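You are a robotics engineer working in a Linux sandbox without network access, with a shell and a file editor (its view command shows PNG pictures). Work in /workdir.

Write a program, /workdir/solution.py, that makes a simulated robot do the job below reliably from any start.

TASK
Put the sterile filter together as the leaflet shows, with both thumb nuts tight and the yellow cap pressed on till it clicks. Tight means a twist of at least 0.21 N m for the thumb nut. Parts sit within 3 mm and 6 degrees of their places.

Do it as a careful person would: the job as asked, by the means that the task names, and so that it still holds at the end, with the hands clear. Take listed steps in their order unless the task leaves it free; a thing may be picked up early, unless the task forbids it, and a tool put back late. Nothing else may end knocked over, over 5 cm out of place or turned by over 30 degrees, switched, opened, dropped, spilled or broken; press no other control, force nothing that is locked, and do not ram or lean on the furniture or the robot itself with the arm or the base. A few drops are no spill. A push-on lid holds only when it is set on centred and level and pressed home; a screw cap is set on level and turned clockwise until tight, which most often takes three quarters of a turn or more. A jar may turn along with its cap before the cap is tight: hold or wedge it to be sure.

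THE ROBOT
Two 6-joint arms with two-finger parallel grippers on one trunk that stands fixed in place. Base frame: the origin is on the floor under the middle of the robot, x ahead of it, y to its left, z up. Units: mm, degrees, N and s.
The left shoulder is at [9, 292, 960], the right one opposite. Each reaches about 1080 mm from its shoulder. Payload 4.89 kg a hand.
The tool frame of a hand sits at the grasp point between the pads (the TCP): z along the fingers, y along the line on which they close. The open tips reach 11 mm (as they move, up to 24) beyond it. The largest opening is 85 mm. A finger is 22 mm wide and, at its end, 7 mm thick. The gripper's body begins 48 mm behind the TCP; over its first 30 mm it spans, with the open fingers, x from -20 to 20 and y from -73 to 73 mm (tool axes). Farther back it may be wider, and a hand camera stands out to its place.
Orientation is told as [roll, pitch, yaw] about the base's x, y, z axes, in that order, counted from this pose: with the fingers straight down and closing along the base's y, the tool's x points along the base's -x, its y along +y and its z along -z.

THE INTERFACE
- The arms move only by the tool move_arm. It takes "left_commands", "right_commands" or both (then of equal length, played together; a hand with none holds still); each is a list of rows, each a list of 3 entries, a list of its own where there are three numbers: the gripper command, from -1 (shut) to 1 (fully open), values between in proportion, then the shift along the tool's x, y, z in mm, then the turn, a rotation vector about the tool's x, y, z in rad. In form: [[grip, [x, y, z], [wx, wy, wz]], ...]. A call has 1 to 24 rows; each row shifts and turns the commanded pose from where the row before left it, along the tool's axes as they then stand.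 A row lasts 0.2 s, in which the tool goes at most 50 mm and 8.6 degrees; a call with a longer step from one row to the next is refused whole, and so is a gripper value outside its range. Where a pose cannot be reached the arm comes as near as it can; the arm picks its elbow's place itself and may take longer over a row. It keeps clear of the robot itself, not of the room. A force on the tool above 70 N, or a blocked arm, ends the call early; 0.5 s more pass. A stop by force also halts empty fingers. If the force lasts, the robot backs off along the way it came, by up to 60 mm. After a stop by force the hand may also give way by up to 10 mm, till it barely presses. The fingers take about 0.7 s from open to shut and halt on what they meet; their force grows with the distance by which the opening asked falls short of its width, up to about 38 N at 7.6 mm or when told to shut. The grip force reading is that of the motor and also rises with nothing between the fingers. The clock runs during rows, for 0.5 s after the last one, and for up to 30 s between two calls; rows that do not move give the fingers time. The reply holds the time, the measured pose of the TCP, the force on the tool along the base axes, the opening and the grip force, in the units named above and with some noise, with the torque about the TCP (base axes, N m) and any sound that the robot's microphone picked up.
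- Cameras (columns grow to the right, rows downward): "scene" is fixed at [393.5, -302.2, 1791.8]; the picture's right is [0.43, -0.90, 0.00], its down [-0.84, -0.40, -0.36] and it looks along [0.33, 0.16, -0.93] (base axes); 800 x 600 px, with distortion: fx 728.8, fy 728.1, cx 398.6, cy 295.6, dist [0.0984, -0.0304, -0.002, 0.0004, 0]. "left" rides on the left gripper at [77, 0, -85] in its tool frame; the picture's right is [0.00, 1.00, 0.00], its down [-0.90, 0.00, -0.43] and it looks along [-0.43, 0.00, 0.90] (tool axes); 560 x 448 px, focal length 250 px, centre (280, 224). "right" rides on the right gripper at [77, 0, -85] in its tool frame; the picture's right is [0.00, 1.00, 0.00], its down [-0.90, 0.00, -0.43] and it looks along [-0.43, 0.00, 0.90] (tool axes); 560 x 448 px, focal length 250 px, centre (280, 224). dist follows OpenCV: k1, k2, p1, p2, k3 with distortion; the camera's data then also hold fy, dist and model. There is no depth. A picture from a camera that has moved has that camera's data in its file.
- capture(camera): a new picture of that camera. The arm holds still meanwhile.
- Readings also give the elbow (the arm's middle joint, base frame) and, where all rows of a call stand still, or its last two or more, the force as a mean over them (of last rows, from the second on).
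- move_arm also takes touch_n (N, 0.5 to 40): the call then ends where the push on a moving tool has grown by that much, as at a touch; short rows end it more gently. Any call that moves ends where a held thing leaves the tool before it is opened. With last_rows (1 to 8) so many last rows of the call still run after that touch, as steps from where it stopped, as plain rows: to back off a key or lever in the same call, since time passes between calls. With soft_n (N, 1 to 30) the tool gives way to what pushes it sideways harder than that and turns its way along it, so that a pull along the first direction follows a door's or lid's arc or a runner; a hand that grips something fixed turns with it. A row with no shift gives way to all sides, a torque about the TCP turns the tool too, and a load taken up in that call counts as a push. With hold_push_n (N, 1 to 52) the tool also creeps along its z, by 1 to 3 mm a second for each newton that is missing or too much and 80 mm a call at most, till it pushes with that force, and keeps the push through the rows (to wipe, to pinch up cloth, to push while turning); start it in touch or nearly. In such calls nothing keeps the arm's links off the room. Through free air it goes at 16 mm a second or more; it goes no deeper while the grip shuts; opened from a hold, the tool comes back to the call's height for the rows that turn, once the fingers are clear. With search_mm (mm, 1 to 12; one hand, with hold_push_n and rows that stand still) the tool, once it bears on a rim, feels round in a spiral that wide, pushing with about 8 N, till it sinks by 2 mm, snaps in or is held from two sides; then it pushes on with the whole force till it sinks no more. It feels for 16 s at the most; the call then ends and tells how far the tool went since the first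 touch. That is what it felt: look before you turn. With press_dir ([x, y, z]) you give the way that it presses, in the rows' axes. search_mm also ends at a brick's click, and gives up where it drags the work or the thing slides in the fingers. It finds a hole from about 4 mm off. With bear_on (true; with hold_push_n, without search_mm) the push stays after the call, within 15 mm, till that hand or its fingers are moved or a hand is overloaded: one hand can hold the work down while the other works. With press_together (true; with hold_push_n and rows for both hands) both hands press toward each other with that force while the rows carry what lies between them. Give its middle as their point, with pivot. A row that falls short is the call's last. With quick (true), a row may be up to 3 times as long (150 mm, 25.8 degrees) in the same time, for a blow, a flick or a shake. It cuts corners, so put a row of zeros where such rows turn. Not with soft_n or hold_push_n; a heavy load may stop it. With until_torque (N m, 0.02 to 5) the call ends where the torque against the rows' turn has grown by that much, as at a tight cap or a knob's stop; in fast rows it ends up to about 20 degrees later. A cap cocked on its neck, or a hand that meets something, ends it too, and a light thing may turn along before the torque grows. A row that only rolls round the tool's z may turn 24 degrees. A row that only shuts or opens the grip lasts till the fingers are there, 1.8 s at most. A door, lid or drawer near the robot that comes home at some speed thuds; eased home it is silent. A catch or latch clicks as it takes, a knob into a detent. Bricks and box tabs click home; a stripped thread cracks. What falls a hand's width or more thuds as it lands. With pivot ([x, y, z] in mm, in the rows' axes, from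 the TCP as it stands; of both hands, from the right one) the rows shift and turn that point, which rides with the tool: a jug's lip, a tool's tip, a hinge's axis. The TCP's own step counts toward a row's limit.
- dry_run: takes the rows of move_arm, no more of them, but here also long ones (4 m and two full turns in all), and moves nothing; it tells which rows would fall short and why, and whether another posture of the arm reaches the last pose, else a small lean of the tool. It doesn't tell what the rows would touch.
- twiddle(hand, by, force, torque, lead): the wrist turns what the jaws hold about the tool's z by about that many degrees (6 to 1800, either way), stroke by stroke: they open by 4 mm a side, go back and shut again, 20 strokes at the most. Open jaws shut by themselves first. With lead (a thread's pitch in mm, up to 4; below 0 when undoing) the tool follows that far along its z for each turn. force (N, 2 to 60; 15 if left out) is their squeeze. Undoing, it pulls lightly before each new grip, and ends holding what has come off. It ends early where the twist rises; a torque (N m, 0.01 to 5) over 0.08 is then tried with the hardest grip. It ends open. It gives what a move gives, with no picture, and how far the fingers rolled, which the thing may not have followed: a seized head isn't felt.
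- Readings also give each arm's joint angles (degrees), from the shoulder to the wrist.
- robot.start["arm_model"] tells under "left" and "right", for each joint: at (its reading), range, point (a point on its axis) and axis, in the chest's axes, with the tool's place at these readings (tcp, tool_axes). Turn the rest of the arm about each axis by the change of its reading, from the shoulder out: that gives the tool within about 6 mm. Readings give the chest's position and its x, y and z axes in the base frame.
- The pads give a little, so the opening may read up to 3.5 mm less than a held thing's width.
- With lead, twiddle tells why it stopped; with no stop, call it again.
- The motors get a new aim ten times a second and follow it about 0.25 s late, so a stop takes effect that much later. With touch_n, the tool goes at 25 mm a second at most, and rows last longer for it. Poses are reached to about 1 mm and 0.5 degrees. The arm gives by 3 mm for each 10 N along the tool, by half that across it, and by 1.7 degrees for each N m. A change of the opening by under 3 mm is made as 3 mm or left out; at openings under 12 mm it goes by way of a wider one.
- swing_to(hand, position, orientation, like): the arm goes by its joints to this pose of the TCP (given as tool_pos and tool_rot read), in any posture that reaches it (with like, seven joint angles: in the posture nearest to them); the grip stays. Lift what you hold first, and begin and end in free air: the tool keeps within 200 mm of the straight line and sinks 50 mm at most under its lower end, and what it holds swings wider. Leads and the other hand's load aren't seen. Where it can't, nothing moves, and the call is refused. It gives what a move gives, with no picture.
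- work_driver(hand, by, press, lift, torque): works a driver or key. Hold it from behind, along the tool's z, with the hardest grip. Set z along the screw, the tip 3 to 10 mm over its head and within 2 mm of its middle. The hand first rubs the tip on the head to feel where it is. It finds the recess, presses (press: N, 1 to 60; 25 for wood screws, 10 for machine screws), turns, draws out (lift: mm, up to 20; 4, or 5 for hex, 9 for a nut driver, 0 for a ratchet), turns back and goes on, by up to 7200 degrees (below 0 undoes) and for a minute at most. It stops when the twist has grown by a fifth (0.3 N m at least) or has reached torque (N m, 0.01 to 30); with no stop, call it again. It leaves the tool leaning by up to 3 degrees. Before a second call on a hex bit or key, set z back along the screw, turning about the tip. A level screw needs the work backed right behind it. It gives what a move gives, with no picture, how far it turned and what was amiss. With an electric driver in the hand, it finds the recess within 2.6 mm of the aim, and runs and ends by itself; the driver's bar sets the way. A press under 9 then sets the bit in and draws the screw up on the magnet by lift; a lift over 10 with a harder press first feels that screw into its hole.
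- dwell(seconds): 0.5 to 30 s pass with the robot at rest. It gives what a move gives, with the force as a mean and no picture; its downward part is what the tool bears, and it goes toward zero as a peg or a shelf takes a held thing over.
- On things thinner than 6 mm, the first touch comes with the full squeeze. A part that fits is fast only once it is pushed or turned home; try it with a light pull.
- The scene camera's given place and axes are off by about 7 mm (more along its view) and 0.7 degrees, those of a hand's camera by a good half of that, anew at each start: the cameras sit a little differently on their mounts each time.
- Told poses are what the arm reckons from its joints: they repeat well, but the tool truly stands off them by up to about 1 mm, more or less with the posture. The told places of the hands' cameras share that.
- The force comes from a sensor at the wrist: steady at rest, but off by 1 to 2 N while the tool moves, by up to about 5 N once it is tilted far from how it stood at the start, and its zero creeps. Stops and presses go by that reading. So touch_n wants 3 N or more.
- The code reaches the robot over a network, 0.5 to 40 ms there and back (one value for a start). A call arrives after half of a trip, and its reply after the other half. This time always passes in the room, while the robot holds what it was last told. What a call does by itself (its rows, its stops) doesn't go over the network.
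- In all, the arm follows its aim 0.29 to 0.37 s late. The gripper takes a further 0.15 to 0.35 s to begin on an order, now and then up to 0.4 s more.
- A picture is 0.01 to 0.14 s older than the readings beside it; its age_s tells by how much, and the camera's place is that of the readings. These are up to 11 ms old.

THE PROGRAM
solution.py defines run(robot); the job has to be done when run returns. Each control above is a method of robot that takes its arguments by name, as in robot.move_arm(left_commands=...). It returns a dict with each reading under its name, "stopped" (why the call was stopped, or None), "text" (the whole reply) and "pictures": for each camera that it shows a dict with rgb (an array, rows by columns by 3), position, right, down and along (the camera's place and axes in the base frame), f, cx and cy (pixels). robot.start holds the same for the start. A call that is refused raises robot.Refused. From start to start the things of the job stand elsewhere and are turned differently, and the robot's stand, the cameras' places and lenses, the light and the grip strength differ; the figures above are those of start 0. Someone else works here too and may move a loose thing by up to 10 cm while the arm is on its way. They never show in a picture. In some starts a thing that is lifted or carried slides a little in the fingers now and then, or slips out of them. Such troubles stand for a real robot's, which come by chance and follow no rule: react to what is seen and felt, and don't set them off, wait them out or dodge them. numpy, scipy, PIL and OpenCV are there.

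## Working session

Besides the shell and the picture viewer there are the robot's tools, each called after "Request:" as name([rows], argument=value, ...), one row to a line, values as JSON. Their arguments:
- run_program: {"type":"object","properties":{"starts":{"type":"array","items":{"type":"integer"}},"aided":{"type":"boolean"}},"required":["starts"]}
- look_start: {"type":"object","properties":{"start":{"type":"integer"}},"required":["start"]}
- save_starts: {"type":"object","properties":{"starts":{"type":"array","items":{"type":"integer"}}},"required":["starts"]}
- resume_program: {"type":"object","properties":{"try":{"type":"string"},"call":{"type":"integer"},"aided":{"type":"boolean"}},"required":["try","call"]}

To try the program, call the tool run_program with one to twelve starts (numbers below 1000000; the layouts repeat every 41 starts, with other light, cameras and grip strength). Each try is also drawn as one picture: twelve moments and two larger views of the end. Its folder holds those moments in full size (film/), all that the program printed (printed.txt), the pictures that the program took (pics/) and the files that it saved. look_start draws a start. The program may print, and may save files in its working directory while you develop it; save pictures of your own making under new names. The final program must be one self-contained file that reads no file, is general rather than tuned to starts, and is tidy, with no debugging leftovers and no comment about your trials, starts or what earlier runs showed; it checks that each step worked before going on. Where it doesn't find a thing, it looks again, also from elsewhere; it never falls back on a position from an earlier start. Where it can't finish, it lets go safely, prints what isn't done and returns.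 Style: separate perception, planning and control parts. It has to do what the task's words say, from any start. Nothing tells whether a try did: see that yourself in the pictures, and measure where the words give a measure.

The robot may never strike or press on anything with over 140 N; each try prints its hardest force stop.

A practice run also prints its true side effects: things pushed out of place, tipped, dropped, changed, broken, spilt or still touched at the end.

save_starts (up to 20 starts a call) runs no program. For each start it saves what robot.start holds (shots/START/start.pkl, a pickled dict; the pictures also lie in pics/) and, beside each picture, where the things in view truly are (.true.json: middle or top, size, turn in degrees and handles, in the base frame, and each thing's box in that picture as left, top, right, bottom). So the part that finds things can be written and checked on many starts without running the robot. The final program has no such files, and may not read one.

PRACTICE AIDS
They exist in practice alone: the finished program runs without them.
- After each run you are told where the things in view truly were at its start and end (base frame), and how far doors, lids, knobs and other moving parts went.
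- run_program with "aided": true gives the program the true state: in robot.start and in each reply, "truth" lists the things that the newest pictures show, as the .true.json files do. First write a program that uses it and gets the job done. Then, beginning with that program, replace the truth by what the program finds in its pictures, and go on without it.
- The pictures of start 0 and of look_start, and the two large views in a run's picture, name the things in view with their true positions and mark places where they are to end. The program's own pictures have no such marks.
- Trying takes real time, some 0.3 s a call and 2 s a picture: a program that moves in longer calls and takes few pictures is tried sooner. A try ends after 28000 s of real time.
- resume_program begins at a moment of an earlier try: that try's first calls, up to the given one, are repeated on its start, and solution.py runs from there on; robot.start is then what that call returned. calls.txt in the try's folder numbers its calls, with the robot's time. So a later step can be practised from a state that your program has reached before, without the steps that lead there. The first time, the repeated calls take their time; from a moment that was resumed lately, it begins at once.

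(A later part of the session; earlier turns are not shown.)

```bash
cd /workdir && cat src/e_plan.py
```

```text
# ======================================================================================
# Planning. An aim is a pose of the TCP: (x, y, z, yaw, pitch).
# ======================================================================================

SHOULDER = np.array([60.0, -420.0, 960.0])      # the right one; the left arm is its mirror image
UPPER_ARM, FOREARM, WRIST_OFFSET, WRIST_LINK, TOOL_LENGTH = 425.0, 392.0, 134.0, 100.0, 242.0
LONGEST_STRETCH, WRIST_RANGE = 804.0, 166.0
MIRROR = {"right": np.array([1, 1, 1]), "left": np.array([1, -1, 1])}
PARKED = {"right": np.array([500.0, -330, 1030, 0, 0]), "left": np.array([450.0, 330, 1070, 0, 0])}
TRAVEL_MARGIN, CARRY_MARGIN, WORK_MARGIN = 14.0, 8.0, 2.5
STAND_OFF, CARRY_HEIGHT, HOVER, RELEASE_PLAY = 58.0, 18.0, 10.0, 11.0


def tool_axes(aims):
    return Rotation.from_euler("ZY", np.asarray(aims)[..., 3:], degrees=True).as_matrix() * (-1, 1, -1)


def tool_frame(aim):
    return Frame(np.array(aim[:3], float), tool_axes(aim))


def shifted(aim, shift):
    return aim + np.r_[shift, 0, 0]


def backed_off(aims, distance=STAND_OFF):
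    return aims - distance * tool_axes(aims)[..., 2] @ np.eye(3, 5)


def toward_shoulder(side, aim):
    way = (SHOULDER * MIRROR[side] - aim[:3]) * (1, 1, 0)
    return way / np.linalg.norm(way)


def effort(a, b):
    """About how far any point of the hand travels between two aims."""
    return np.linalg.norm((b - a) * (1, 1, 1, 1.5, 3), axis=-1)


def along(way):
    """Closely spaced aims on the straight lines between these."""
    return np.concatenate([np.linspace(a, b, int(effort(a, b) / 10) + 2) for a, b in zip(way, way[1:])])


def arm_balls(side, aims):
    """Balls (x, y, z, radius) that cover the arm at each aim, and whether the arm reaches it."""
    axes = tool_axes(aims) * MIRROR[side][:, None]
    fingers = axes[:, :, 2]
    wrist = aims[:, :3] * MIRROR[side] - TOOL_LENGTH * fingers - SHOULDER
    spread = np.maximum(np.hypot(wrist[:, 0], wrist[:, 1]), WRIST_OFFSET)
    heading = np.arctan2(wrist[:, 1], wrist[:, 0]) - np.arcsin(WRIST_OFFSET / spread)
    ahead = np.c_[np.cos(heading), np.sin(heading), 0 * heading]
    across = np.cross(UP, ahead)
    link = np.cross(fingers, across)
    link /= np.linalg.norm(link, axis=1, keepdims=True)
    end = wrist - WRIST_LINK * link - WRIST_OFFSET * across
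    stretch = np.linalg.norm(end, axis=1, keepdims=True)
    span = (stretch ** 2 + UPPER_ARM ** 2 - FOREARM ** 2) / (2 * stretch)
    rise = np.sqrt(np.maximum(UPPER_ARM ** 2 - span ** 2, 0))
    elbow = (span * end + rise * np.cross(end, across)) / stretch
    balls = [(elbow + 138 * across, 72), (elbow, 68), (end - 15 * across, 41), (end + 65 * across, 45),
             (wrist - 115 * link, 45), (wrist - 55 * link, 45)]
    balls += [(elbow + (end - elbow) * share + 7 * across, 50) for share in np.arange(1, 8) / 8]
    balls = np.stack([np.c_[(centre + SHOULDER) * MIRROR[side], np.full(len(aims), radius)]
                      for centre, radius in balls], axis=1)
    roll_ok = -(axes[:, :, 0] * link).sum(axis=1) > np.cos(np.radians(WRIST_RANGE))
    roll_ok &= abs(np.degrees(heading) - aims[:, 3] * MIRROR[side][1]) < WRIST_RANGE
    return balls, (stretch[:, 0] < LONGEST_STRETCH) & (stretch[:, 0] > 250) & roll_ok


def hand_balls(opening):
    """Balls (x, y, z, radius) that cover the hand, in the tool frame."""
    tip, half = fingertip_reach(opening), opening / 2
    finger = [(x, half + 3.5, tip - 4, 4) for x in (-7.5, 0, 7.5)]
    finger += [(x, half + 7, tip - back, 7) for x in (-5, 5) for back in (13, 23, 33)]
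    finger += [(x, half + 17, tip - 53, 15) for x in (-5, 5)]
    finger += [(0, half * 0.5 + 31, -62, 21), (0, 42, -82, 22), (0, 14, -72, 23)]
    body = [(81, 0, -100, 25), (52, 0, -108, 16), (-38, 0, -102, 23), (0, 0, -118, 39), (0, 0, -145, 40)]
    body += [(0, 0, z, 44) for z in (-175, -205, -235, -265)]
    return np.r_[finger, np.array(finger) * (1, -1, 1, 1), body]


def part_balls(kind, frame):
    """Points round a part's body, as balls without radius."""
    corners = polygon(kind)
    edges = zip(corners, np.roll(corners, -1, axis=0))
    rim = np.concatenate([np.linspace(a, b, int(np.linalg.norm(b - a) / 12) + 1, endpoint=False) for a, b in edges])
    points = frame.outer(prism(rim, 0, kind.height))
    return np.c_[points, np.zeros(len(points))]


class Space:
    """The free space between the things on the table, the two walls and the neighbouring bench."""

    def __init__(self, world, *without):
        self.floor, self.table = world.height, (world.low, world.high)
        (front, right), (back, left) = world.low, world.high
        room = [box_corners((-900, 2000), (right - 900, right - 20), (0, 2500)),
                box_corners((back + 20, back + 900), (-1500, 1500), (0, 2500)),
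                box_corners((-900, front - 45), (right - 900, right + 5), (0, 2500)),
                box_corners((front - 400, back), (left + 80, left + 900), (0, self.floor + 70)),
                box_corners((front - 400, back), (left + 200, left + 900), (0, self.floor + 150)),
                leaflet_corners(Frame.upright(front + 12, left + 120 + LEAFLET_WIDTH / 2, self.floor + 5))]
        studs = world.studs() if world.base in without else []
        self.faces = [bounding_planes(corners) for corners in room + studs + world.solids(*without)]

    def gap(self, balls):
        """The distance from each ball to the nearest solid."""
        points = np.c_[balls[..., :3].reshape(-1, 3), np.ones(balls[..., 0].size)].T
        nearest = np.min([(faces @ points).max(axis=0) for faces in self.faces], axis=0)
        return nearest.reshape(balls.shape[:-1]) - balls[..., 3]

    def clearance(self, side, aims, body):
        """The room left round the arm and the body's balls at each aim; -inf where it is out of reach."""
        aims = np.atleast_2d(aims)
        arm, possible = arm_balls(side, aims)
        centres = body[:, :3] @ tool_axes(aims).transpose(0, 2, 1) + aims[:, None, :3]
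        hand = np.dstack([centres, np.tile(body[:, 3], (len(aims), 1))])
        possible &= (hand[..., 2] - hand[..., 3]).min(axis=1) > self.floor - 0.5
        room = np.full(len(aims), -np.inf)
        if possible.any():
            room[possible] = self.gap(np.concatenate([arm, hand], axis=1)[possible]).min(axis=1)
        return room

    def within_reach(self, side, aim, body, margin):
        """The aim, drawn toward the robot as far as is needed to leave this margin; or None."""
        ways = (toward_shoulder(side, aim), np.array([0, 1, 0]) * MIRROR[side])
        shifts = sorted(itertools.product(range(0, 200, 10), range(0, 120, 20)), key=sum)
        aims = np.array([shifted(aim, np.dot(shift, ways)) for shift in shifts])
        good = np.flatnonzero(self.clearance(side, aims, body) > margin)
        return aims[good[0]] if len(good) else None

    def route(self, side, start, goal, body):
        """The aims of a short way to the goal that keeps as clear of things as it can."""
        stops = []
        for end, other in ((start, goal), (goal, start)):
            middle = np.r_[(end[:2] + other[:2]) / 2, end[2:]]
            heights = {max(end[2], self.floor + height) for height in (0, 140, 215, 260, 330)}
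            inward = shifted(end, (0, 80, 0) * MIRROR[side])
            for place, z, back, turn in itertools.product((end, middle, inward), heights, (0, 70, 170), (end, other)):
                stops.append(shifted(np.r_[place[:2], z, turn[3:]], back * toward_shoulder(side, place)))
        for margin in (TRAVEL_MARGIN, 6.0, 1.0):
            way = self._search(side, start, goal, body, stops, margin)
            if way:
                return way
        raise Trouble(f"the {side} hand finds no free way")

    def low_route(self, side, start, goal, body):
        """A way for a load that leads close over the table and round things rather than over them, or None."""
        sideways = np.cross(UP, (goal - start)[:3] + 1e-3)
        sideways /= np.linalg.norm(sideways)
        stops = [shifted(np.r_[(start + share * (goal - start))[:3], turn[3:]], aside * sideways + rise * UP)
                 for share, aside, rise, turn
                 in itertools.product((0, 0.33, 0.67, 1), (-120, -60, 0, 60, 120), (0, 20, 50), (start, goal))]
        return self._search(side, start, goal, body, stops, CARRY_MARGIN, climb_cost=3)

    def _search(self, side, start, goal, body, stops, margin, climb_cost=0):
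        """A lazy best-first search for a way by any of these stops. Near tight ends less room will do."""
        ends = np.clip(self.clearance(side, [start, goal], body) - 1, -30, margin)

        def is_free(a, b):
            aims = along([a, b])
            away = [np.linalg.norm(aims[:, :3] - end[:3], axis=1) for end in (start, goal)]
            needed = np.minimum(*(end + 0.12 * np.maximum(far - 25, 0) for end, far in zip(ends, away)))
            enough = self.clearance(side, aims, body) >= np.minimum(needed, margin)
            return (enough | (effort(aims, start) < 12)).all()

        stops = np.unique(np.round([*stops, backed_off(start), backed_off(goal)], 3), axis=0)
        nodes = np.array([start, goal, *stops[self.clearance(side, stops, body) > ends.min()]])
        queue, reached = [(0.0, 0.0, (0,))], set()
        while queue:
            _, cost, path = heapq.heappop(queue)
            last = path[-1]
            if last in reached or (last and not is_free(nodes[path[-2]], nodes[last])):
                continue
            if last == 1:
                return [nodes[i] for i in path[1:]]
            reached.add(last)
            onward = cost + effort(nodes[last], nodes) + climb_cost * abs(nodes[:, 2] - nodes[last, 2]) + 60
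            hopes = onward + 1.3 * effort(nodes, goal)
            for i in set(range(len(nodes))) - reached:
                heapq.heappush(queue, (hopes[i], onward[i], path + (i,)))
        return None


@dataclass(frozen=True)
class Hold:
    """Where the fingers take a part."""
    width: float
    height: float       # over the part's underside, of the point of the pads that lies PAD_DEPTH from their tips
    any_yaw: bool = True


PAD_DEPTH = 6.0
PITCHES = np.arange(-51, 52, 3)
STEEPEST_SET_DOWN = -45.5   # beyond this pitch the camera meets the table
# The first hold is the one for fitting the part; a second one serves only to fetch it.
HOLDS = {BASE: [Hold(2 * CUP_RADIUS, 30)], DISC: [Hold(46, 10.5)], RING: [Hold(56, 8.5)], BARREL: [Hold(56, 34)],
         SEAL: [Hold(54, 11)], PLATE: [Hold(56, 7.5, any_yaw=False), Hold(9, 23.5)], NUT: [Hold(30, 10)],
         CAP: [Hold(20, 10)]}


@dataclass
class Grasp:
    side: str
    hold: Hold
    aim: np.ndarray
    before: np.ndarray      # the aim from which the hand goes straight in
    opening: float
    merit: float
    tip_by: float = 0.0     # the change of pitch before the part is set down


def grasp_aims(kind, hold, frame, turns):
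    """For rows of (yaw, pitch), the aims at which the pads lie on a part's axis, clear of what it lies on."""
    turns = np.atleast_2d(turns)
    lean = np.radians(abs(turns[:, 1]))
    pad_points = np.tile(frame.outer(hold.height * UP), (len(turns), 1))
    lowest = lowest_point(kind, frame) + 1.5 + 12 * np.sin(lean) + PAD_DEPTH * np.cos(lean)
    pad_points[:, 2] = np.maximum(pad_points[:, 2], lowest)
    return backed_off(np.c_[pad_points, turns], fingertip_reach(hold.width) - PAD_DEPTH)


def half_turns(yaw):
    return wrapped(yaw, 180) + np.array([-180, 0, 180])


def plan_grasp(space, kind, frame, side="right", hold=None, pitches=(0,), yaws=None, usual=(0, 0), margin=WORK_MARGIN):
    """The roomiest way for a hand to come down on a part at this frame, near the usual (yaw, pitch); or None."""
    hold, rise = hold or HOLDS[kind][0], STUD_HEIGHT if kind is BASE else STAND_OFF
    if yaws is None:
        yaws = np.arange(-200, 201, 5.0) if hold.any_yaw else half_turns(frame.yaw)
    every_aim = grasp_aims(kind, hold, frame, list(itertools.product(yaws, pitches)))
    every_aim = every_aim[arm_balls(side, shifted(every_aim, CARRY_HEIGHT * UP))[1]]
    grasps = []
    for play in (18, 8) if len(every_aim) else ():
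        body = hand_balls(hold.width + play)
        room_there = space.clearance(side, every_aim, body)
        aims, room_there = every_aim[room_there >= margin], room_there[room_there >= margin]
        if not len(aims):
            continue
        approaches = [shifted(aims, rise * UP)]
        if any(pitches):
            approaches += [backed_off(aims, rise), shifted(aims, (-rise / 2, 0, rise))]
        for befores in approaches:
            steps = np.linspace(aims, befores, int(rise / 19) + 1)[1:]
            room = np.min([space.clearance(side, step, body) for step in steps] + [room_there], axis=0)
            merit = np.minimum(room, 18) + 0.6 * play - abs(aims[:, 3:] - usual) @ (0.02, 0.25) - 100 * (room < margin)
            best = merit.argmax()
            if room[best] >= margin:
                grasps.append(Grasp(side, hold, aims[best], befores[best], hold.width + play, merit[best]))
    return max(grasps, key=lambda grasp: grasp.merit, default=None)


def adapted(grasp, kind, planned, frame):
    """The grasp for a part that has turned out to lie at this frame, near the planned one."""
    turned = 0 if grasp.hold.any_yaw else wrapped(frame.yaw - planned.yaw, 180)
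    aim = grasp_aims(kind, grasp.hold, frame, grasp.aim[3:] + (turned, 0))[0]
    return replace(grasp, aim=aim, before=grasp.before + aim - grasp.aim)


@dataclass
class Seating:
    """How the right hand brings a part onto the filter."""
    aim: np.ndarray     # with the part at rest
    away: np.ndarray    # to which the empty hand rises
    entry: list         # from low beside the base, up and across to just over the seat


def fall_risk(world, way):
    """A cost for how far a load passes over the filter, and for how soon it could roll from there off the table."""
    base, exposure = world.base.frame, np.linalg.norm(way)
    lengthwise, sideways, _ = way @ base.axes
    falls = base.axes[:, 1] * np.sign(sideways) if abs(sideways) > 0.3 * exposure else base.axes[:, 0] * np.sign(lengthwise)
    to_open_edges = np.array([base.origin[0] - world.low[0], world.high[1] - base.origin[1]])
    runway = (to_open_edges / np.maximum(falls[:2] * (-1, 1), 0.1)).min()
    return 9 * exposure + max(400 - runway, 0)


def plan_seatings(world, part, held, start):
    """Ways to seat a part that is held like this, the safest first."""
    space, kind, base = Space(world, part), part.kind, world.base.frame
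    width = HOLDS[kind][0].width
    load = part_balls(kind, held)
    body = np.r_[hand_balls(width), load]
    rest = world.seat(part).outer([0, 0, SEAT_TRAVEL.get(kind, 0)])
    yaws = wrapped(base.yaw + held.yaw, 180) + np.arange(-180, 181, 10 if kind.is_round else 180)
    bearings, distances = circle(1, 0, 24) @ base.axes.T, np.arange(30, 170, 4)
    options = []
    for yaw in yaws[abs(yaws) < 200]:
        aim = np.r_[rest - tool_axes([0, 0, 0, yaw, 0]) @ held.origin, yaw, 0]
        away = over_studs(world, aim)
        room = space.clearance("right", along([aim, away]), hand_balls(width + RELEASE_PLAY)).min()
        if room < 0.5:
            continue
        hover = shifted(aim, (LEAD_IN[kind] + HOVER + kind.height / 7) * UP)
        rims = base.inner(tool_frame(aim).outer(load[:, :3]) + distances[:, None, None] * bearings[:, None, None])
        nearest = distances[(depth_outside(BASE, rims).min(axis=2) > CARRY_MARGIN + 2).argmax(axis=1)]
        shifts = np.concatenate([bearings * (nearest[:, None] + extra) for extra in (0, 12, 25, 45)])
        feet = np.array([shifted(np.r_[aim[:2], start[2], aim[3:]], shift) for shift in shifts])
        for foot in feet[space.clearance("right", feet, body) > CARRY_MARGIN]:
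            cost = fall_risk(world, (foot - aim)[:3] * (1, 1, 0)) + effort(start, foot) + 40 * max(5 - room, 0)
            for extra in (0, 25, 60, 110):
                over = shifted(hover, extra * UP)
                options.append((cost + 5 * extra, Seating(aim, away, [foot, np.r_[foot[:2], over[2:]], over, hover])))
    return (seating for _, seating in sorted(options, key=lambda option: option[0])
            if space.clearance("right", along(seating.entry), body).min() > 3)


def over_studs(world, aim):
    return np.r_[aim[:2], max(aim[2] + 40, world.height + STUD_HEIGHT + 48), aim[3:]]


def plan_carry(world, part, held, start):
    """The best seating for the right hand's load, and the way to where its entry begins."""
    space = Space(world, part)
    body = np.r_[hand_balls(HOLDS[part.kind][0].width), part_balls(part.kind, held)]
    seatings = list(itertools.islice(plan_seatings(world, part, held, start), 6))
    if not seatings:
        raise Trouble(f"there is no room to fit the {part.kind.name}")
    for seating in seatings:
        way = space.low_route("right", start, seating.entry[0], body)
        if way:
            return seating, way
    return seatings[0], space.route("right", start, seatings[0].entry[0], body)


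def lean_of(frame, yaw):
    """By how much a part's axis leans toward this yaw, counted like a pitch."""
    ahead, _, up = frame.axes[:, 2] @ about_z(yaw)
    return np.degrees(np.arctan2(ahead, up))


def handlings(kind, frame, righting):
    """Ways to handle a part, as (hold, yaws, tip_by): those that bring it nearer to upright, or else just move it."""
    axis = frame.axes[:, 2]
    if abs(axis[2]) > 0.98:
        tips = (-90, 90) if righting and axis[2] < 0 else (0,)
        return list(itertools.product(HOLDS[kind], [None], tips))
    bearing, ways = np.degrees(np.arctan2(axis[1], axis[0])), []
    for hold in HOLDS[kind]:
        if hold.any_yaw or abs(frame.axes[2, 1]) < 0.25:
            for yaw in half_turns(bearing if hold.any_yaw else frame.yaw):
                lean = lean_of(frame, yaw)
                wanted = 90 * (np.sign(lean) * (abs(lean) > 97) if righting else np.round(lean / 90))
                ways.append((hold, [yaw], np.clip(wanted - lean, -96, 96)))
    if abs(axis[2]) < 0.3 and not righting:
        ways.append((Hold(kind.height, kind.height / 2), half_turns(bearing + 90), 0))
    return ways


def plan_handling(space, kind, frame, righting=True, margin=WORK_MARGIN):
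    """The best grasp by either hand, leaning as need be, or None."""
    grasps = []
    for side, (hold, yaws, tip_by) in itertools.product(MIRROR, handlings(kind, frame, righting)):
        pitches = [pitch for pitch in PITCHES if STEEPEST_SET_DOWN < pitch + tip_by <= PITCHES[-1] or not tip_by]
        grasp = plan_grasp(space, kind, frame, side, hold, pitches, yaws, (0, -tip_by / 2), margin)
        if grasp:
            grasp.tip_by = tip_by
            grasp.merit += 3 * (side == "right") + 6 * (hold is HOLDS[kind][0])
            grasps.append(grasp)
    return max(grasps, key=lambda grasp: grasp.merit, default=None)


def plan_fetch(space, kind, frame):
    """A grasp for a part that the right hand cannot take upright, or None."""
    choices = itertools.product((WORK_MARGIN, -1), (True, False))
    return next(filter(None, (plan_handling(space, kind, frame, righting, margin) for margin, righting in choices)), None)


def plan_lift(space, side, aim, body):
    """The aim to which a load is raised: just off the table, or clear of what it lay among."""
    aims = np.array([shifted(aim, rise * UP) for rise in np.arange(CARRY_HEIGHT, 130, 6)])
    return aims[(space.clearance(side, aims, body) > -1).argmax()]


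def free_places(world, space, kind, attitudes, start, keep_off):
    """Frames in which a part may rest on the table, with the index of their attitude; near and roomy ones first."""
    base = world.base.frame
    places = plan_grid(world.low + 45, world.high - 45, 20).reshape(-1, 2)
    detour = np.linalg.norm(places - start[:2], axis=1) + 0.7 * np.linalg.norm(places - base.origin[:2], axis=1)
    for room, place, (index, axes) in itertools.product((35, 20, 8), places[np.argsort(detour)], enumerate(attitudes)):
        frame = Frame(np.r_[place, 0] - axes[:, 2] * kind.height / 2, axes)
        frame.origin[2] += world.height - lowest_point(kind, frame)
        rim = part_balls(kind, frame)
        on_table = (rim[:, :2] > world.low + 12).all() and (rim[:, :2] < world.high - 12).all()
        if on_table and space.gap(rim).min() > room and depth_outside(BASE, base.inner(rim[:, :3])).min() > keep_off:
            yield index, frame


def plan_set_down(world, part, taken, held, keep_off):
    """The grasp with which a held part is put down where it can next be taken upright, or tipped further."""
    space, kind, pitch = Space(world, part), part.kind, taken.aim[4] + taken.tip_by
    yaws = sorted(taken.aim[3] + np.arange(-360, 361, 45), key=lambda yaw: abs(yaw) + abs(yaw - taken.aim[3]))[:8]
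    attitudes = [tool_axes([0, 0, 0, yaw, pitch]) @ held.axes for yaw in yaws]
    upright = attitudes[0][2, 2] > 0.9
    any_yaw = upright and kind.is_round
    for index, frame in free_places(world, space, kind, [np.eye(3)] if any_yaw else attitudes, taken.aim, keep_off):
        nearby = [Frame(frame.origin + shift, frame.axes) for shift in ((20, 15, 0), (0, -15, 0), (0, 0, 0))]
        if upright and not all(plan_grasp(space, kind, near) for near in nearby):
            continue
        grasp = plan_grasp(space, kind, frame, taken.side, taken.hold, [pitch], None if any_yaw else [yaws[index]],
                           usual=(taken.aim[3], pitch))
        if grasp and (upright or all(plan_handling(space, kind, near) for near in nearby)):
            return grasp
    raise Trouble(f"there is no free place for the {kind.name}")


def plan_fastening(world, part, fingertip_height, opening):
    """An upright aim on the axis of a fitted part, with the fingertips this high over its underside."""
    place = part.frame.outer((fingertip_height + fingertip_reach(opening)) * UP)
    aims = np.array([np.r_[place, yaw, 0] for yaw in (0, 15, -15, 30, -30, 45, -45)])
    room = Space(world, part, world.base, world.plate).clearance("right", aims + (0, 0, 40, 0, 0), hand_balls(opening))
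    return aims[np.minimum(room, TRAVEL_MARGIN).argmax()]


def studs_in_reach(base):
    """Whether the right hand can stand upright over both studs."""
    aims = [np.r_[base.outer([x, 0, STUD_HEIGHT + 50]), 0, 0] for x in (-STUD_OFFSET, STUD_OFFSET)]
    return arm_balls("right", np.array(aims))[1].all()


def plan_base_shift(world):
    """The least shift that brings the studs within reach, and the parts that lie in its way."""
    base = world.base.frame
    loose = [part for part in world.placed() if part is not world.base and not part.fitted]
    leaflet = bounding_planes(leaflet_corners(world.leaflet))
    options = []
    for bearing in range(-60, 61, 10):
        way = about_z(bearing) @ toward_shoulder("right", base.origin)
        distance = next((d for d in range(0, 300, 3) if studs_in_reach(Frame(base.origin + d * way, base.axes))), None)
        if distance is None:
            continue
        sweep = [Frame(base.origin + d * way, base.axes) for d in np.linspace(4, distance + 6, 8)]
        rims = np.concatenate([part_balls(BASE, frame) for frame in sweep])
        if height_over(leaflet, rims[:, :3]).min() > 3 and (rims[:, :2] > world.low).all():
            blockers = [part for part in loose if depth_outside(part.kind, part.frame.inner(rims[:, :3])).min() < 22]
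            options.append((distance + 12 * len(blockers), (distance + 6) * way, blockers))
    if not options:
        raise Trouble("the base cannot be brought within reach")
    return min(options, key=lambda option: option[0])[1:]


def plan_overlooks(world, target, body, now):
    """Two aims that show a point of the filter from different sides, and as much as can be of the base."""
    choices = np.array(list(itertools.product(range(-180, 181, 15), (0, -12, -24), (0, 25, 50, 77))))
    aims = np.c_[np.tile(np.r_[target[:2], world.height + STUD_HEIGHT + 55], (len(choices), 1)), choices[:, :2]]
    to_eye = tool_axes(aims) @ CAMERA_PLACE
    aims[:, :2] += (tool_axes(aims)[:, :, 0] * choices[:, 2:] - to_eye)[:, :2]
    eyes = aims[:, :3] + to_eye
    covered = np.maximum(65 - abs(world.base.frame.inner(eyes)[:, 1]), 0) if world.plate.fitted else choices[:, 2] / 4
    alone = np.where(Space(world).clearance("right", aims, body) > TRAVEL_MARGIN, 4 * covered, np.inf)
    apart = np.linalg.norm((eyes[:, None] - eyes)[..., :2], axis=2)
    costs = (alone + effort(now, aims))[:, None] + alone + effort(aims[:, None], aims) + 6 * np.maximum(75 - apart, 0)
    if np.isinf(costs.min()):
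        raise Trouble("there is no room to look at the filter")
    return aims[list(np.unravel_index(costs.argmin(), costs.shape))]


def lookouts(world, side):
    """Aims from which a hand's camera overlooks the table, the most telling ones first."""
    (front, right), left, z = world.low, world.high[1], world.height + 305
    if side == "left":
        return np.array([(front + 130, left - 110, z, 0, -8), (front + 230, left - 90, z, 0, -20)])
    return np.array([(front + 140, right + 245, z, 0, -8), (front + 140, right + 430, z, 0, -8),
                     (front + 250, right + 230, z, -25, -20), (front + 170, right + 530, z - 60, 70, -10),
                     (front + 200, right + 300, z - 60, -90, 0), (front + 60, right + 400, z - 60, 0, 0)])


def calibration_aims(base):
    """Aims that show the base from many sides and in many parts of the picture."""
    around = [(-10, 0, 275, -135, 0), (0, -70, 205, -90, 0), (-20, 60, 205, -70, -20), (-50, 100, 205, 0, -12),
              (55, 0, 205, 0, 0), (-50, -100, 205, 0, -12), (-20, -60, 205, 70, -20), (0, 70, 205, 90, 0),
              (-10, 0, 275, 135, 0)]
    return [shifted(np.array(aim, float), base.origin) for aim in around]


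def close_up_aims(space, base, body, now):
    """Up to two aims low over the base's cup that show it from opposite sides, the nearer one first."""
    yaws = wrapped(base.yaw, 180) + np.add.outer([-180, 0, 180], [-30, -15, 0, 15, 30]).ravel()
    aims = np.array([np.r_[base.origin + 110 * UP, yaw, 0] for yaw in yaws])
    aims = aims[space.clearance("right", aims, body) > TRAVEL_MARGIN]
    return min(itertools.permutations(aims, 2), default=(),
               key=lambda pair: abs(abs(pair[0][3] - pair[1][3]) - 180) + 0.1 * abs(pair[0][3] - now[3]))


def aims_around(space, side, target, body):
    """Aims from which the camera sees a point from all sides, each as low as there is room."""
    aims = []
    for yaw in (-140, -70, 0, 70, 140):
        options = np.array([np.r_[target - back * about_z(yaw + swing)[:, 0] + height * UP, yaw + swing, pitch]
                            for height in (90, 130, 170, 220) for back in (0.4 * height, 0, -50)
                            for swing in (0, -20, 20) for pitch in (0, -15)])
        aims += list(options[space.clearance(side, options, body) > TRAVEL_MARGIN + 2][:1])
    return aims
```

```bash
cd /workdir && cat src/c_find.py src/c_pose.py
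```

```text
def polygon(kind):
    """The corners of a part as seen from above, counter-clockwise."""
    if kind.is_round:
        return circle(kind.width / 2, 0, 16)[:, :2]
    x, y = kind.length / 2, kind.width / 2
    cut = PLATE_CHAMFER if kind is PLATE else 0
    half = [(x, y - cut), (x - cut, y), (cut - x, y), (-x, y - cut)] if cut else [(x, y), (-x, y)]
    return np.r_[half, -np.array(half)]


def prism(corners, low, high):
    return np.r_[np.c_[corners, np.full(len(corners), low)], np.c_[corners, np.full(len(corners), high)]]


def post(radius, low, high, x=0.0):
    return prism(circle(radius, 0, 12)[:, :2] + (x, 0), low, high)


def lowest_point(kind, frame):
    return frame.outer(prism(polygon(kind), 0, kind.height))[:, 2].min()


def displacement(kind, before, after):
    """How far a part, or an end of a long one, has moved between two frames."""
    turn = 0 if kind.is_round else np.linalg.norm(np.cross(before.axes[:, 0], after.axes[:, 0]))
    return np.linalg.norm(after.origin - before.origin) + turn * kind.length / 2


def plan_grid(low, high, step):
    xs, ys = (np.arange(low[i], high[i] + step, step) for i in (0, 1))
    return np.dstack(np.meshgrid(xs, ys, indexing="ij"))


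def depth_outside(kind, points):
    """How far points in a part's frame lie outside its footprint; below 0 inside it."""
    if kind.is_round:
        return np.hypot(points[..., 0], points[..., 1]) - kind.width / 2
    return box_distance(abs(points[..., :2]) - (kind.length / 2, kind.width / 2))


def box_distance(excess):
    """The distance from a box, given by how much a point exceeds it along each axis."""
    return np.linalg.norm(np.maximum(excess, 0), axis=-1) + np.minimum(excess.max(axis=-1), 0)


def mean_under(image, seen, stencil, least_seen):
    """The mean of the seen part of an image under a stencil, at each place."""
    stencil = np.float32(stencil / stencil.sum())
    total, share = (cv2.filter2D(layer, -1, stencil, borderType=cv2.BORDER_CONSTANT) for layer in (image * seen, seen))
    return total / np.maximum(share, least_seen)


def spot(view, kind, low, high, underside, hidden=()):
    """Likely places of an upright part between two corners (x, y), as (score, frame), best first."""
    step = 2.0 if kind.is_round else 3.0
    grid = plan_grid(np.subtract(low, kind.length), np.add(high, kind.length), step)
    green = view.likeness("green")
    own = 1 - green if kind is BASE else view.likeness(kind.colour)
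    height = underside + kind.height * (1 if kind.colour == "metal" else 0.55)
    own, green, seen = view.from_above([own, green, view.clear(hidden)], grid, height)
    if kind is RING:
        own = cv2.dilate(own, np.ones((3, 3)))
    span = step * np.ceil((np.hypot(kind.length, kind.width) / 2 + 16) / step)
    around = plan_grid((-span, -span), (span, span), step)
    yaws = [0] if kind.is_round else range(0, 180, 4)
    scores = []
    for yaw in yaws:
        outside = depth_outside(kind, around @ about_z(yaw)[:2, :2])
        body, border = outside < -1, (outside > 2) & (outside < 13)
        if kind in (RING, BARREL):
            body, border = body & (outside > -8), border | (outside < -13)
        match = mean_under(own, seen, body, 0.7) - mean_under(own, seen, border, 0.4)
        scores.append(match * ramp(mean_under(green, seen, border, 0.4), -0.2, 0.4))
    best, turn = np.max(scores, axis=0), np.argmax(scores, axis=0)
    peaks = (best == ndimage.maximum_filter(best, int(kind.width / step))) & (best > 0.45)
    peaks &= ((grid >= low) & (grid <= high)).all(axis=2)
    found = [(best[i, j], Frame.upright(*grid[i, j], underside, yaws[turn[i, j]])) for i, j in np.argwhere(peaks)]
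    return sorted(found, key=lambda item: -item[0])


# The rims that make a part's outline, as (inset from its footprint, height): the top one, and the
# lower one that shows on the near side or, of the barrel, the bore. The edges are rounded.
RIMS = {BASE: [(0, 14)], PLATE: [(-0.4, 9.4)], BARREL: [(-0.2, 54.3), (9.1, 53.8)],
        DISC: [(0.2, 13.7), (0.7, 0.9)], RING: [(0.2, 14), (1, 0.6)], SEAL: [(0.5, 13), (1.4, 2.8)],
        NUT: [(0, 14.5), (0, 6.4)], CAP: [(0.7, 16.3), (0.5, 0.5)]}


def perimeter(kind):
    """Points round a part's footprint and the way out of it there."""
    if kind.is_round:
        return circle(kind.width / 2, 0), circle(1, 0)
    corners = np.c_[polygon(kind), np.zeros(len(polygon(kind)))]
    points, normals = [], []
    for a, b in zip(corners, np.roll(corners, -1, axis=0)):
        length = np.linalg.norm(b - a)
        for share in np.linspace(4, length - 4, int(length / 4)) / length:
            points.append(a + (b - a) * share)
            normals.append(np.cross(b - a, UP) / length)
    return np.array(points), np.array(normals)


def outline(kind, eye):
    """Points on a part's outline and the way out of it there, in the part's frame.

    Upright metal faces mirror the table, so metal parts show only the outline of their top.
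    """
    edge, normals = perimeter(kind)
    rims = [edge - inset * normals + height * UP for inset, height in RIMS[kind]]
    if kind is BARREL:
        return np.concatenate(rims), np.r_[normals, -normals]
    near_side = ((eye - edge) * normals).sum(axis=1, keepdims=True) > 0
    return np.where(near_side, rims[-1], rims[0]), normals


@dataclass
class Fit:
    frame: Frame
    support: float      # the share of the visible outline that lies on an edge in the picture
    visible: float      # the share of the outline that is visible
    doubt: np.ndarray   # the standard error of each fitted quantity


def fit_outline(views, kind, frame, hidden=(), free=None, reach=6.0, stiffness=0.02):
    """Moves a part's frame along the free axes of Frame.nudged till its outline lies on the edges."""
    free = free or ((0, 1) if kind.is_round else (0, 1, 5))
    moves = np.eye(6)[list(free)]
    layers = [(view, cv2.GaussianBlur(view.contrast(kind.colour), (0, 0), 0.7), view.clear(hidden)) for view in views]
    total = np.zeros(len(free))
    finest = 1.5 if views[0].camera.calibrated else 4.0
    for window in np.geomspace(reach, finest, 5).tolist() + [finest] * 3:
        slopes, offsets, weights, seen = (np.concatenate(column) for column in zip(
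            *(edge_offsets(*layer, kind, frame, moves, window) for layer in layers)))
        weights = weights / (1 + (2 * offsets / window) ** 2)
        normal = slopes.T @ (slopes * weights[:, None]) + np.eye(len(free)) * stiffness
        step = np.linalg.solve(normal, slopes.T @ (weights * offsets) * 1.3 - stiffness * total)
        total += step
        frame = frame.nudged(step @ moves)
    support = ((weights > 0.3) & (abs(offsets) < 0.6 * finest)).sum() / max(seen.sum(), 1)
    return Fit(frame, support, seen.mean(), np.sqrt(np.diag(np.linalg.inv(normal))))


def edge_offsets(view, contrast, clear, kind, frame, moves, window):
    """For each outline point: its pixel shift per move, the way to the edge, the edge's strength, its visibility."""
    points, normals = outline(kind, frame.inner(view.eye().origin))
    pixels = view.project(frame.outer(points))
    along = view.project(frame.outer(points + 0.1 * np.cross(UP, normals))) - pixels
    along /= np.linalg.norm(along, axis=1, keepdims=True) + 1e-9
    out = along[:, ::-1] * (-1, 1)
    steps = np.arange(-np.ceil(2.5 * window), np.ceil(2.5 * window) + 0.1, 0.5)
    lines = pixels[:, None] + steps[:, None] * out[:, None]
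    profile = np.mean([sample(contrast, lines + side * along[:, None]) for side in (-2, -1, 0, 1, 2)], axis=0)
    middles = (steps[1:] + steps[:-1]) / 2
    drop = np.maximum(-np.diff(profile), 0)
    near = np.exp(-0.5 * (middles / window) ** 2)
    offsets = (drop ** 2 * near) @ middles / ((drop ** 2) @ near + 1e-9)
    seen = np.all([sample(clear, pixels + side * out) > 0.99 for side in (-3, 0, 3)], axis=0)
    strength = ramp(-np.diff(profile) @ near, 0.12, 0.45) * seen
    slopes = [((view.project(frame.nudged(0.1 * move).outer(points)) - pixels) * out).sum(axis=1) / 0.1
              for move in moves]
    return np.array(slopes).T, offsets, strength, seen


def measure_held(view, kind, held):
    """The frame, in the tool's, in which the hand's own camera sees its load; the given one if it shows badly."""
    fit = fit_outline([view], kind, view.tool @ held, free=(1, 2) if kind.is_round else (0, 1, 2, 4), reach=8)
    dbg("held", kind.name, (view.tool.inverse() @ fit.frame).origin - held.origin, "%.1f %.2f" % (displacement(kind, view.tool @ held, fit.frame), fit.support))
    return view.tool.inverse() @ fit.frame if fit.support > 0.55 else held


def leaflet_corners(frame):
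    profile = [(0, 0), (LEAFLET_LEAN, LEAFLET_HEIGHT), (LEAFLET_DEPTH, 0)]
    return frame.outer([(x, side * LEAFLET_WIDTH / 2, z) for x, z in profile for side in (-1, 1)])


def find_table(views, height):
    """The table's two corners (x, y) and the frame under the middle of the leaflet's front edge."""
    step = 4.0
    grid = plan_grid((300, -1000), (1500, 600), step)
    layers = [view.from_above([view.likeness("green") * view.clear()], grid, height)[0] for view in views]
    green = cv2.morphologyEx(np.uint8(np.max(layers, axis=0) > 0.6), cv2.MORPH_OPEN, np.ones((3, 3)))
    count, labels, stats, _ = cv2.connectedComponentsWithStats(green)
    if count < 2 or stats[1:, cv2.CC_STAT_AREA].max() * step ** 2 < 300 ** 2:
        raise Trouble("the green table is not in view")
    green = np.float32(labels == 1 + stats[1:, cv2.CC_STAT_AREA].argmax())
    rows, columns = (np.flatnonzero(green.sum(axis=axis) * step > 70) for axis in (1, 0))
    low, high = grid[rows[0], columns[0]], grid[rows[-1], columns[-1]]

    on_table = np.float32(((grid >= low) & (grid <= high)).all(axis=2))
    around = plan_grid((-280, -280), (280, 280), step)
    best = (0.5, None)
    for yaw in range(-30, 31, 2):
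        local = around @ about_z(yaw)[:2, :2]
        outside = box_distance(abs(local - (30, 0)) - (30, LEAFLET_WIDTH / 2))
        border = (outside > 0) & (outside < 16) & (local[..., 0] < 60)
        body = (outside < 0) & (outside > -16)
        score = (mean_under(green, on_table, border, 0.8) - mean_under(green, on_table, body, 0.8)) * on_table
        if score.max() > best[0]:
            best = (score.max(), Frame.upright(*grid.reshape(-1, 2)[score.argmax()], height, yaw))
    return low, high, best[1]


def find_drain(view, base, hidden):
    """The pixel of the dark drain hole in the middle of the base's cup, or None."""
    expected = base.outer([0, 0, DRAIN_HEIGHT])
    grid = plan_grid(expected[:2] - 12, expected[:2] + 12, 0.25)
    grey, seen = view.from_above([view.rgb.mean(axis=2, dtype=np.float32), view.clear(hidden)], grid, expected[2])
    if seen.min() < 0.99:
        return None
    centre = grid.reshape(-1, 2)[(cv2.GaussianBlur(grey, (0, 0), 7) - cv2.GaussianBlur(grey, (0, 0), 18)).argmin()]
    for _ in range(3):
        radius = np.linalg.norm(grid - centre, axis=2)
        floor, hole = np.median(grey[abs(radius - DRAIN_RADIUS - 3) < 1]), np.median(grey[radius < 1.5])
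        if hole > 0.8 * floor:
            return None
        darkness = ramp((floor - grey) / (floor - hole), 0.3, 0.75) * (radius < DRAIN_RADIUS + 2.5)
        centre = np.tensordot(darkness, grid) / darkness.sum()
    return view.project([*centre, expected[2]])


def calibrate(camera, sightings, points_known):
    """Sets the camera's mounting error from (view, point, pixel) sightings.

    Returns how far the points truly lie from where they were thought, and each miss in pixels.
    """
    spread = np.repeat([4.0, 0.4, 0.01 if points_known else 20.0], 3)
    noise = 0.6 if points_known else 0.2

    def residuals(values):
        misses = [view.project(point + values[6:], values[:6]) - pixel for view, point, pixel in sightings]
        return np.r_[np.ravel(misses) / noise, values / spread]

    solution = least_squares(residuals, np.zeros(9), x_scale=spread)
    solution = least_squares(residuals, solution.x, x_scale=spread, loss="cauchy", f_scale=2.5)
    camera.error, camera.calibrated = solution.x[:6], True
    return solution.x[6:], np.linalg.norm(solution.fun[:-9].reshape(-1, 2), axis=1) * noise


# The circular edges of a round part, as (radius, height, which way the face looks). The first two
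# bound its body. Holes have a negative radius.
CIRCLES = {DISC: [(22.7, 13.7, 1), (22.7, 0.3, -1)],
           RING: [(27.7, 13.7, 1), (27.7, 0.3, -1), (-23.5, 11.5, 1), (-23.5, 2.5, -1)],
           BARREL: [(27.8, 54.5, 1), (27.8, 5, -1), (23, 0, -1), (-19.7, 54, 1), (-19, 0, -1)],
           SEAL: [(26.6, 13, 1), (26.6, 3, -1), (18.5, 0, -1), (-9.5, 13.5, 1), (-9.5, 0, -1)],
           NUT: [(14.9, 15.2, 1), (14.9, 6.2, -1), (7.5, 0, -1), (-3.6, 14.5, 1), (-4.2, 0.5, -1)],
           CAP: [(9.6, 16.3, 1), (9.6, 0.5, -1), (7.5, 18, 1), (-5.3, 0.8, -1)]}


def edge_model(kind, faces):
    """Points on the edges of these faces, the face's and the side's normals, and how far from behind they show."""
    if not kind.is_round:
        points, normals = perimeter(kind)
        return points + kind.height * UP, np.tile(UP, (len(points), 1)), normals, np.ones(len(points))
    rows = []
    for index, (radius, height, face) in enumerate(CIRCLES[kind]):
        overhang = 2 if index < 2 else 0.5 * (radius > 0)
        rows += [(abs(radius) * way + height * UP, face * UP, np.sign(radius) * way, overhang)
                 for way in circle(1, 0, 28) if face in faces]
    return tuple(map(np.array, zip(*rows)))


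def in_front(solids, eye, point):
    """Those of the convex solids that may hide a thing at this point from the eye."""
    both = np.c_[np.r_[eye, 1], np.r_[point, 1]]
    heights = [bounding_planes(solid) @ both for solid in solids]
    return [solid for solid, over in zip(solids, heights) if over.min(axis=1).max() < 0 < over[:, 1].max()]


def agreement(view, layers, model, middles, axes, blur):
    """For each pose of an edge model: how many points show, lie along edges, and have the right colour."""
    points, face, side, overhang = model
    probes = np.concatenate([points, points + 0.2 * np.cross(face, side), points - 1.2 * (face + side)])
    at, beside, inside = np.split(view.project(probes @ axes.transpose(0, 2, 1) + middles[:, None]), 3, axis=1)
    layers = cv2.GaussianBlur(layers, (0, 0), blur)
    cosine, sine, _, clear = cv2.split(look_up(layers, at))
    sight = (view.eye().origin - middles)[:, None] @ axes - points
    on_face, on_side = ((sight * normal).sum(axis=2) / np.linalg.norm(sight, axis=2) for normal in (face, side))
    shows = ramp(np.maximum(on_face, np.minimum(on_side, on_face + overhang)), 0, 0.2) * ramp(clear, 0.6, 1)
    angle = 2 * np.arctan2(*(beside - at).transpose(2, 0, 1))
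    edge = (cosine * np.cos(angle) - sine * np.sin(angle)) * np.hypot(1, blur)
    colour = ramp(look_up(layers, inside)[..., 2], 0, 0.5)
    return np.sum([shows, shows * edge, shows * colour], axis=2)


def fit_pose(views, kind, starts, solids, spread, faces=(1, -1)):
    """A part's frame, from a random search round these frames, and whether the pictures bear it out."""
    middle, brood = kind.height / 2 * UP, 40
    points, *normals = edge_model(kind, faces)
    middles, axes = np.array([start.outer(middle) for start in starts]), np.array([start.axes for start in starts])
    layers = [np.dstack([view.edges(kind is DISC), view.likeness(kind.colour),
                         view.clear(in_front(solids, view.eye().origin, middles[0]))]) for view in views]
    colour_weight = 0.1 if kind.colour == "metal" else 0.7
    random = np.random.default_rng(0)
    for step in np.geomspace(spread, 0.15, 24):
        moves = random.normal(0, step, (len(middles), brood, 6)) * np.linspace(0, 1, brood)[:, None] ** 0.5
        turns = Rotation.from_rotvec(moves[..., 3:].reshape(-1, 3) * 2 / (kind.width, kind.length, kind.length))
        middles = np.repeat(middles, brood, axis=0) + moves[..., :3].reshape(-1, 3)
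        axes = np.repeat(axes, brood, axis=0) @ turns.as_matrix()
        shown, on_edge, in_colour = sum(
            agreement(view, layer, (points - middle, *normals), middles, axes, step * min(view.scale(middles[0]), 3) / 2)
            for view, layer in zip(views, layers))
        scores = (on_edge - 0.25 * shown - colour_weight * (shown - in_colour)).reshape(-1, brood)
        kept = np.argsort(-scores.max(axis=1))[:max(8, int(0.9 * len(scores)))]
        best = brood * kept + scores.argmax(axis=1)[kept]
        middles, axes = middles[best], axes[best]
    edge_share, colour_share = np.array([on_edge, in_colour])[:, best[0]] / max(shown[best[0]], 15 * len(views))
    borne_out = edge_share > 0.36 and (kind.colour == "metal" or colour_share > 0.6)
    dbg("pose", kind.name, len(views), middles[0], axes[0][:, 2], "%.2f %.2f" % (edge_share, colour_share), borne_out)
    return Frame(middles[0] - axes[0] @ middle, axes[0]), borne_out


def turned_over(kind, frame):
    """The frame of a round part whose body fills the same room the other way up."""
    (_, top, _), (_, bottom, _) = CIRCLES[kind][:2]
    return frame @ Frame((top + bottom) * UP, np.diag([1.0, -1, -1]))


def find_pose(views, kind, middle, solids):
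    """The frame of a part that lies any way up with its middle near this point, or None."""
    if kind.is_round:
        turns = [(0, 0), (0, 180), *itertools.product(range(0, 360, 45), (45, 90, 135))]
    else:
        turns = [(yaw, 0) for yaw in range(0, 180, 8)]
    starts = [Frame(middle - axes[:, 2] * kind.height / 2, axes)
              for axes in Rotation.from_euler("ZY", turns, degrees=True).as_matrix()]
    frame, borne_out = fit_pose(views, kind, starts, solids, kind.length / 8)
    if kind in REVERSIBLE:
        frame = frame if frame.axes[2, 2] > 0 else turned_over(kind, frame)
    elif kind.is_round:
        frame, borne_out = fit_pose(views, kind, [frame, turned_over(kind, frame)] * 4, solids, 2.0)
    return frame if borne_out else None


def colour_blobs(views, kind, places, backdrop, hidden):
    """Those of the places at which several views show a patch of a part's colour and size, best first."""
    votes, counts = np.zeros((2, len(places)))
    for view in views:
        clear = view.clear(hidden)
        likeness = view.likeness(kind.colour) * clear * (1 - view.clear(backdrop))
        size = kind.width * view.focal / (view.eye().origin[2] - places[:, 2].min())
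        if kind is RING:
            likeness = cv2.morphologyEx(likeness, cv2.MORPH_CLOSE, np.ones((int(size) | 1,) * 2))
        patch = cv2.GaussianBlur(likeness, (0, 0), size / 5) - cv2.GaussianBlur(likeness, (0, 0), size)
        pixels = view.project(places)
        votes += np.maximum(sample(patch, pixels), 0)
        counts += sample(clear, pixels)
    scores, blobs = votes / (counts + 1), []
    while len(blobs) < 3 and scores.max() > 0.2:
        blobs.append(places[scores.argmax()])
        dbg("blob", kind.name, blobs[-1], "%.2f" % scores.max())
        scores[np.linalg.norm(places - blobs[-1], axis=1) < kind.width + 15] = 0
    return blobs
```

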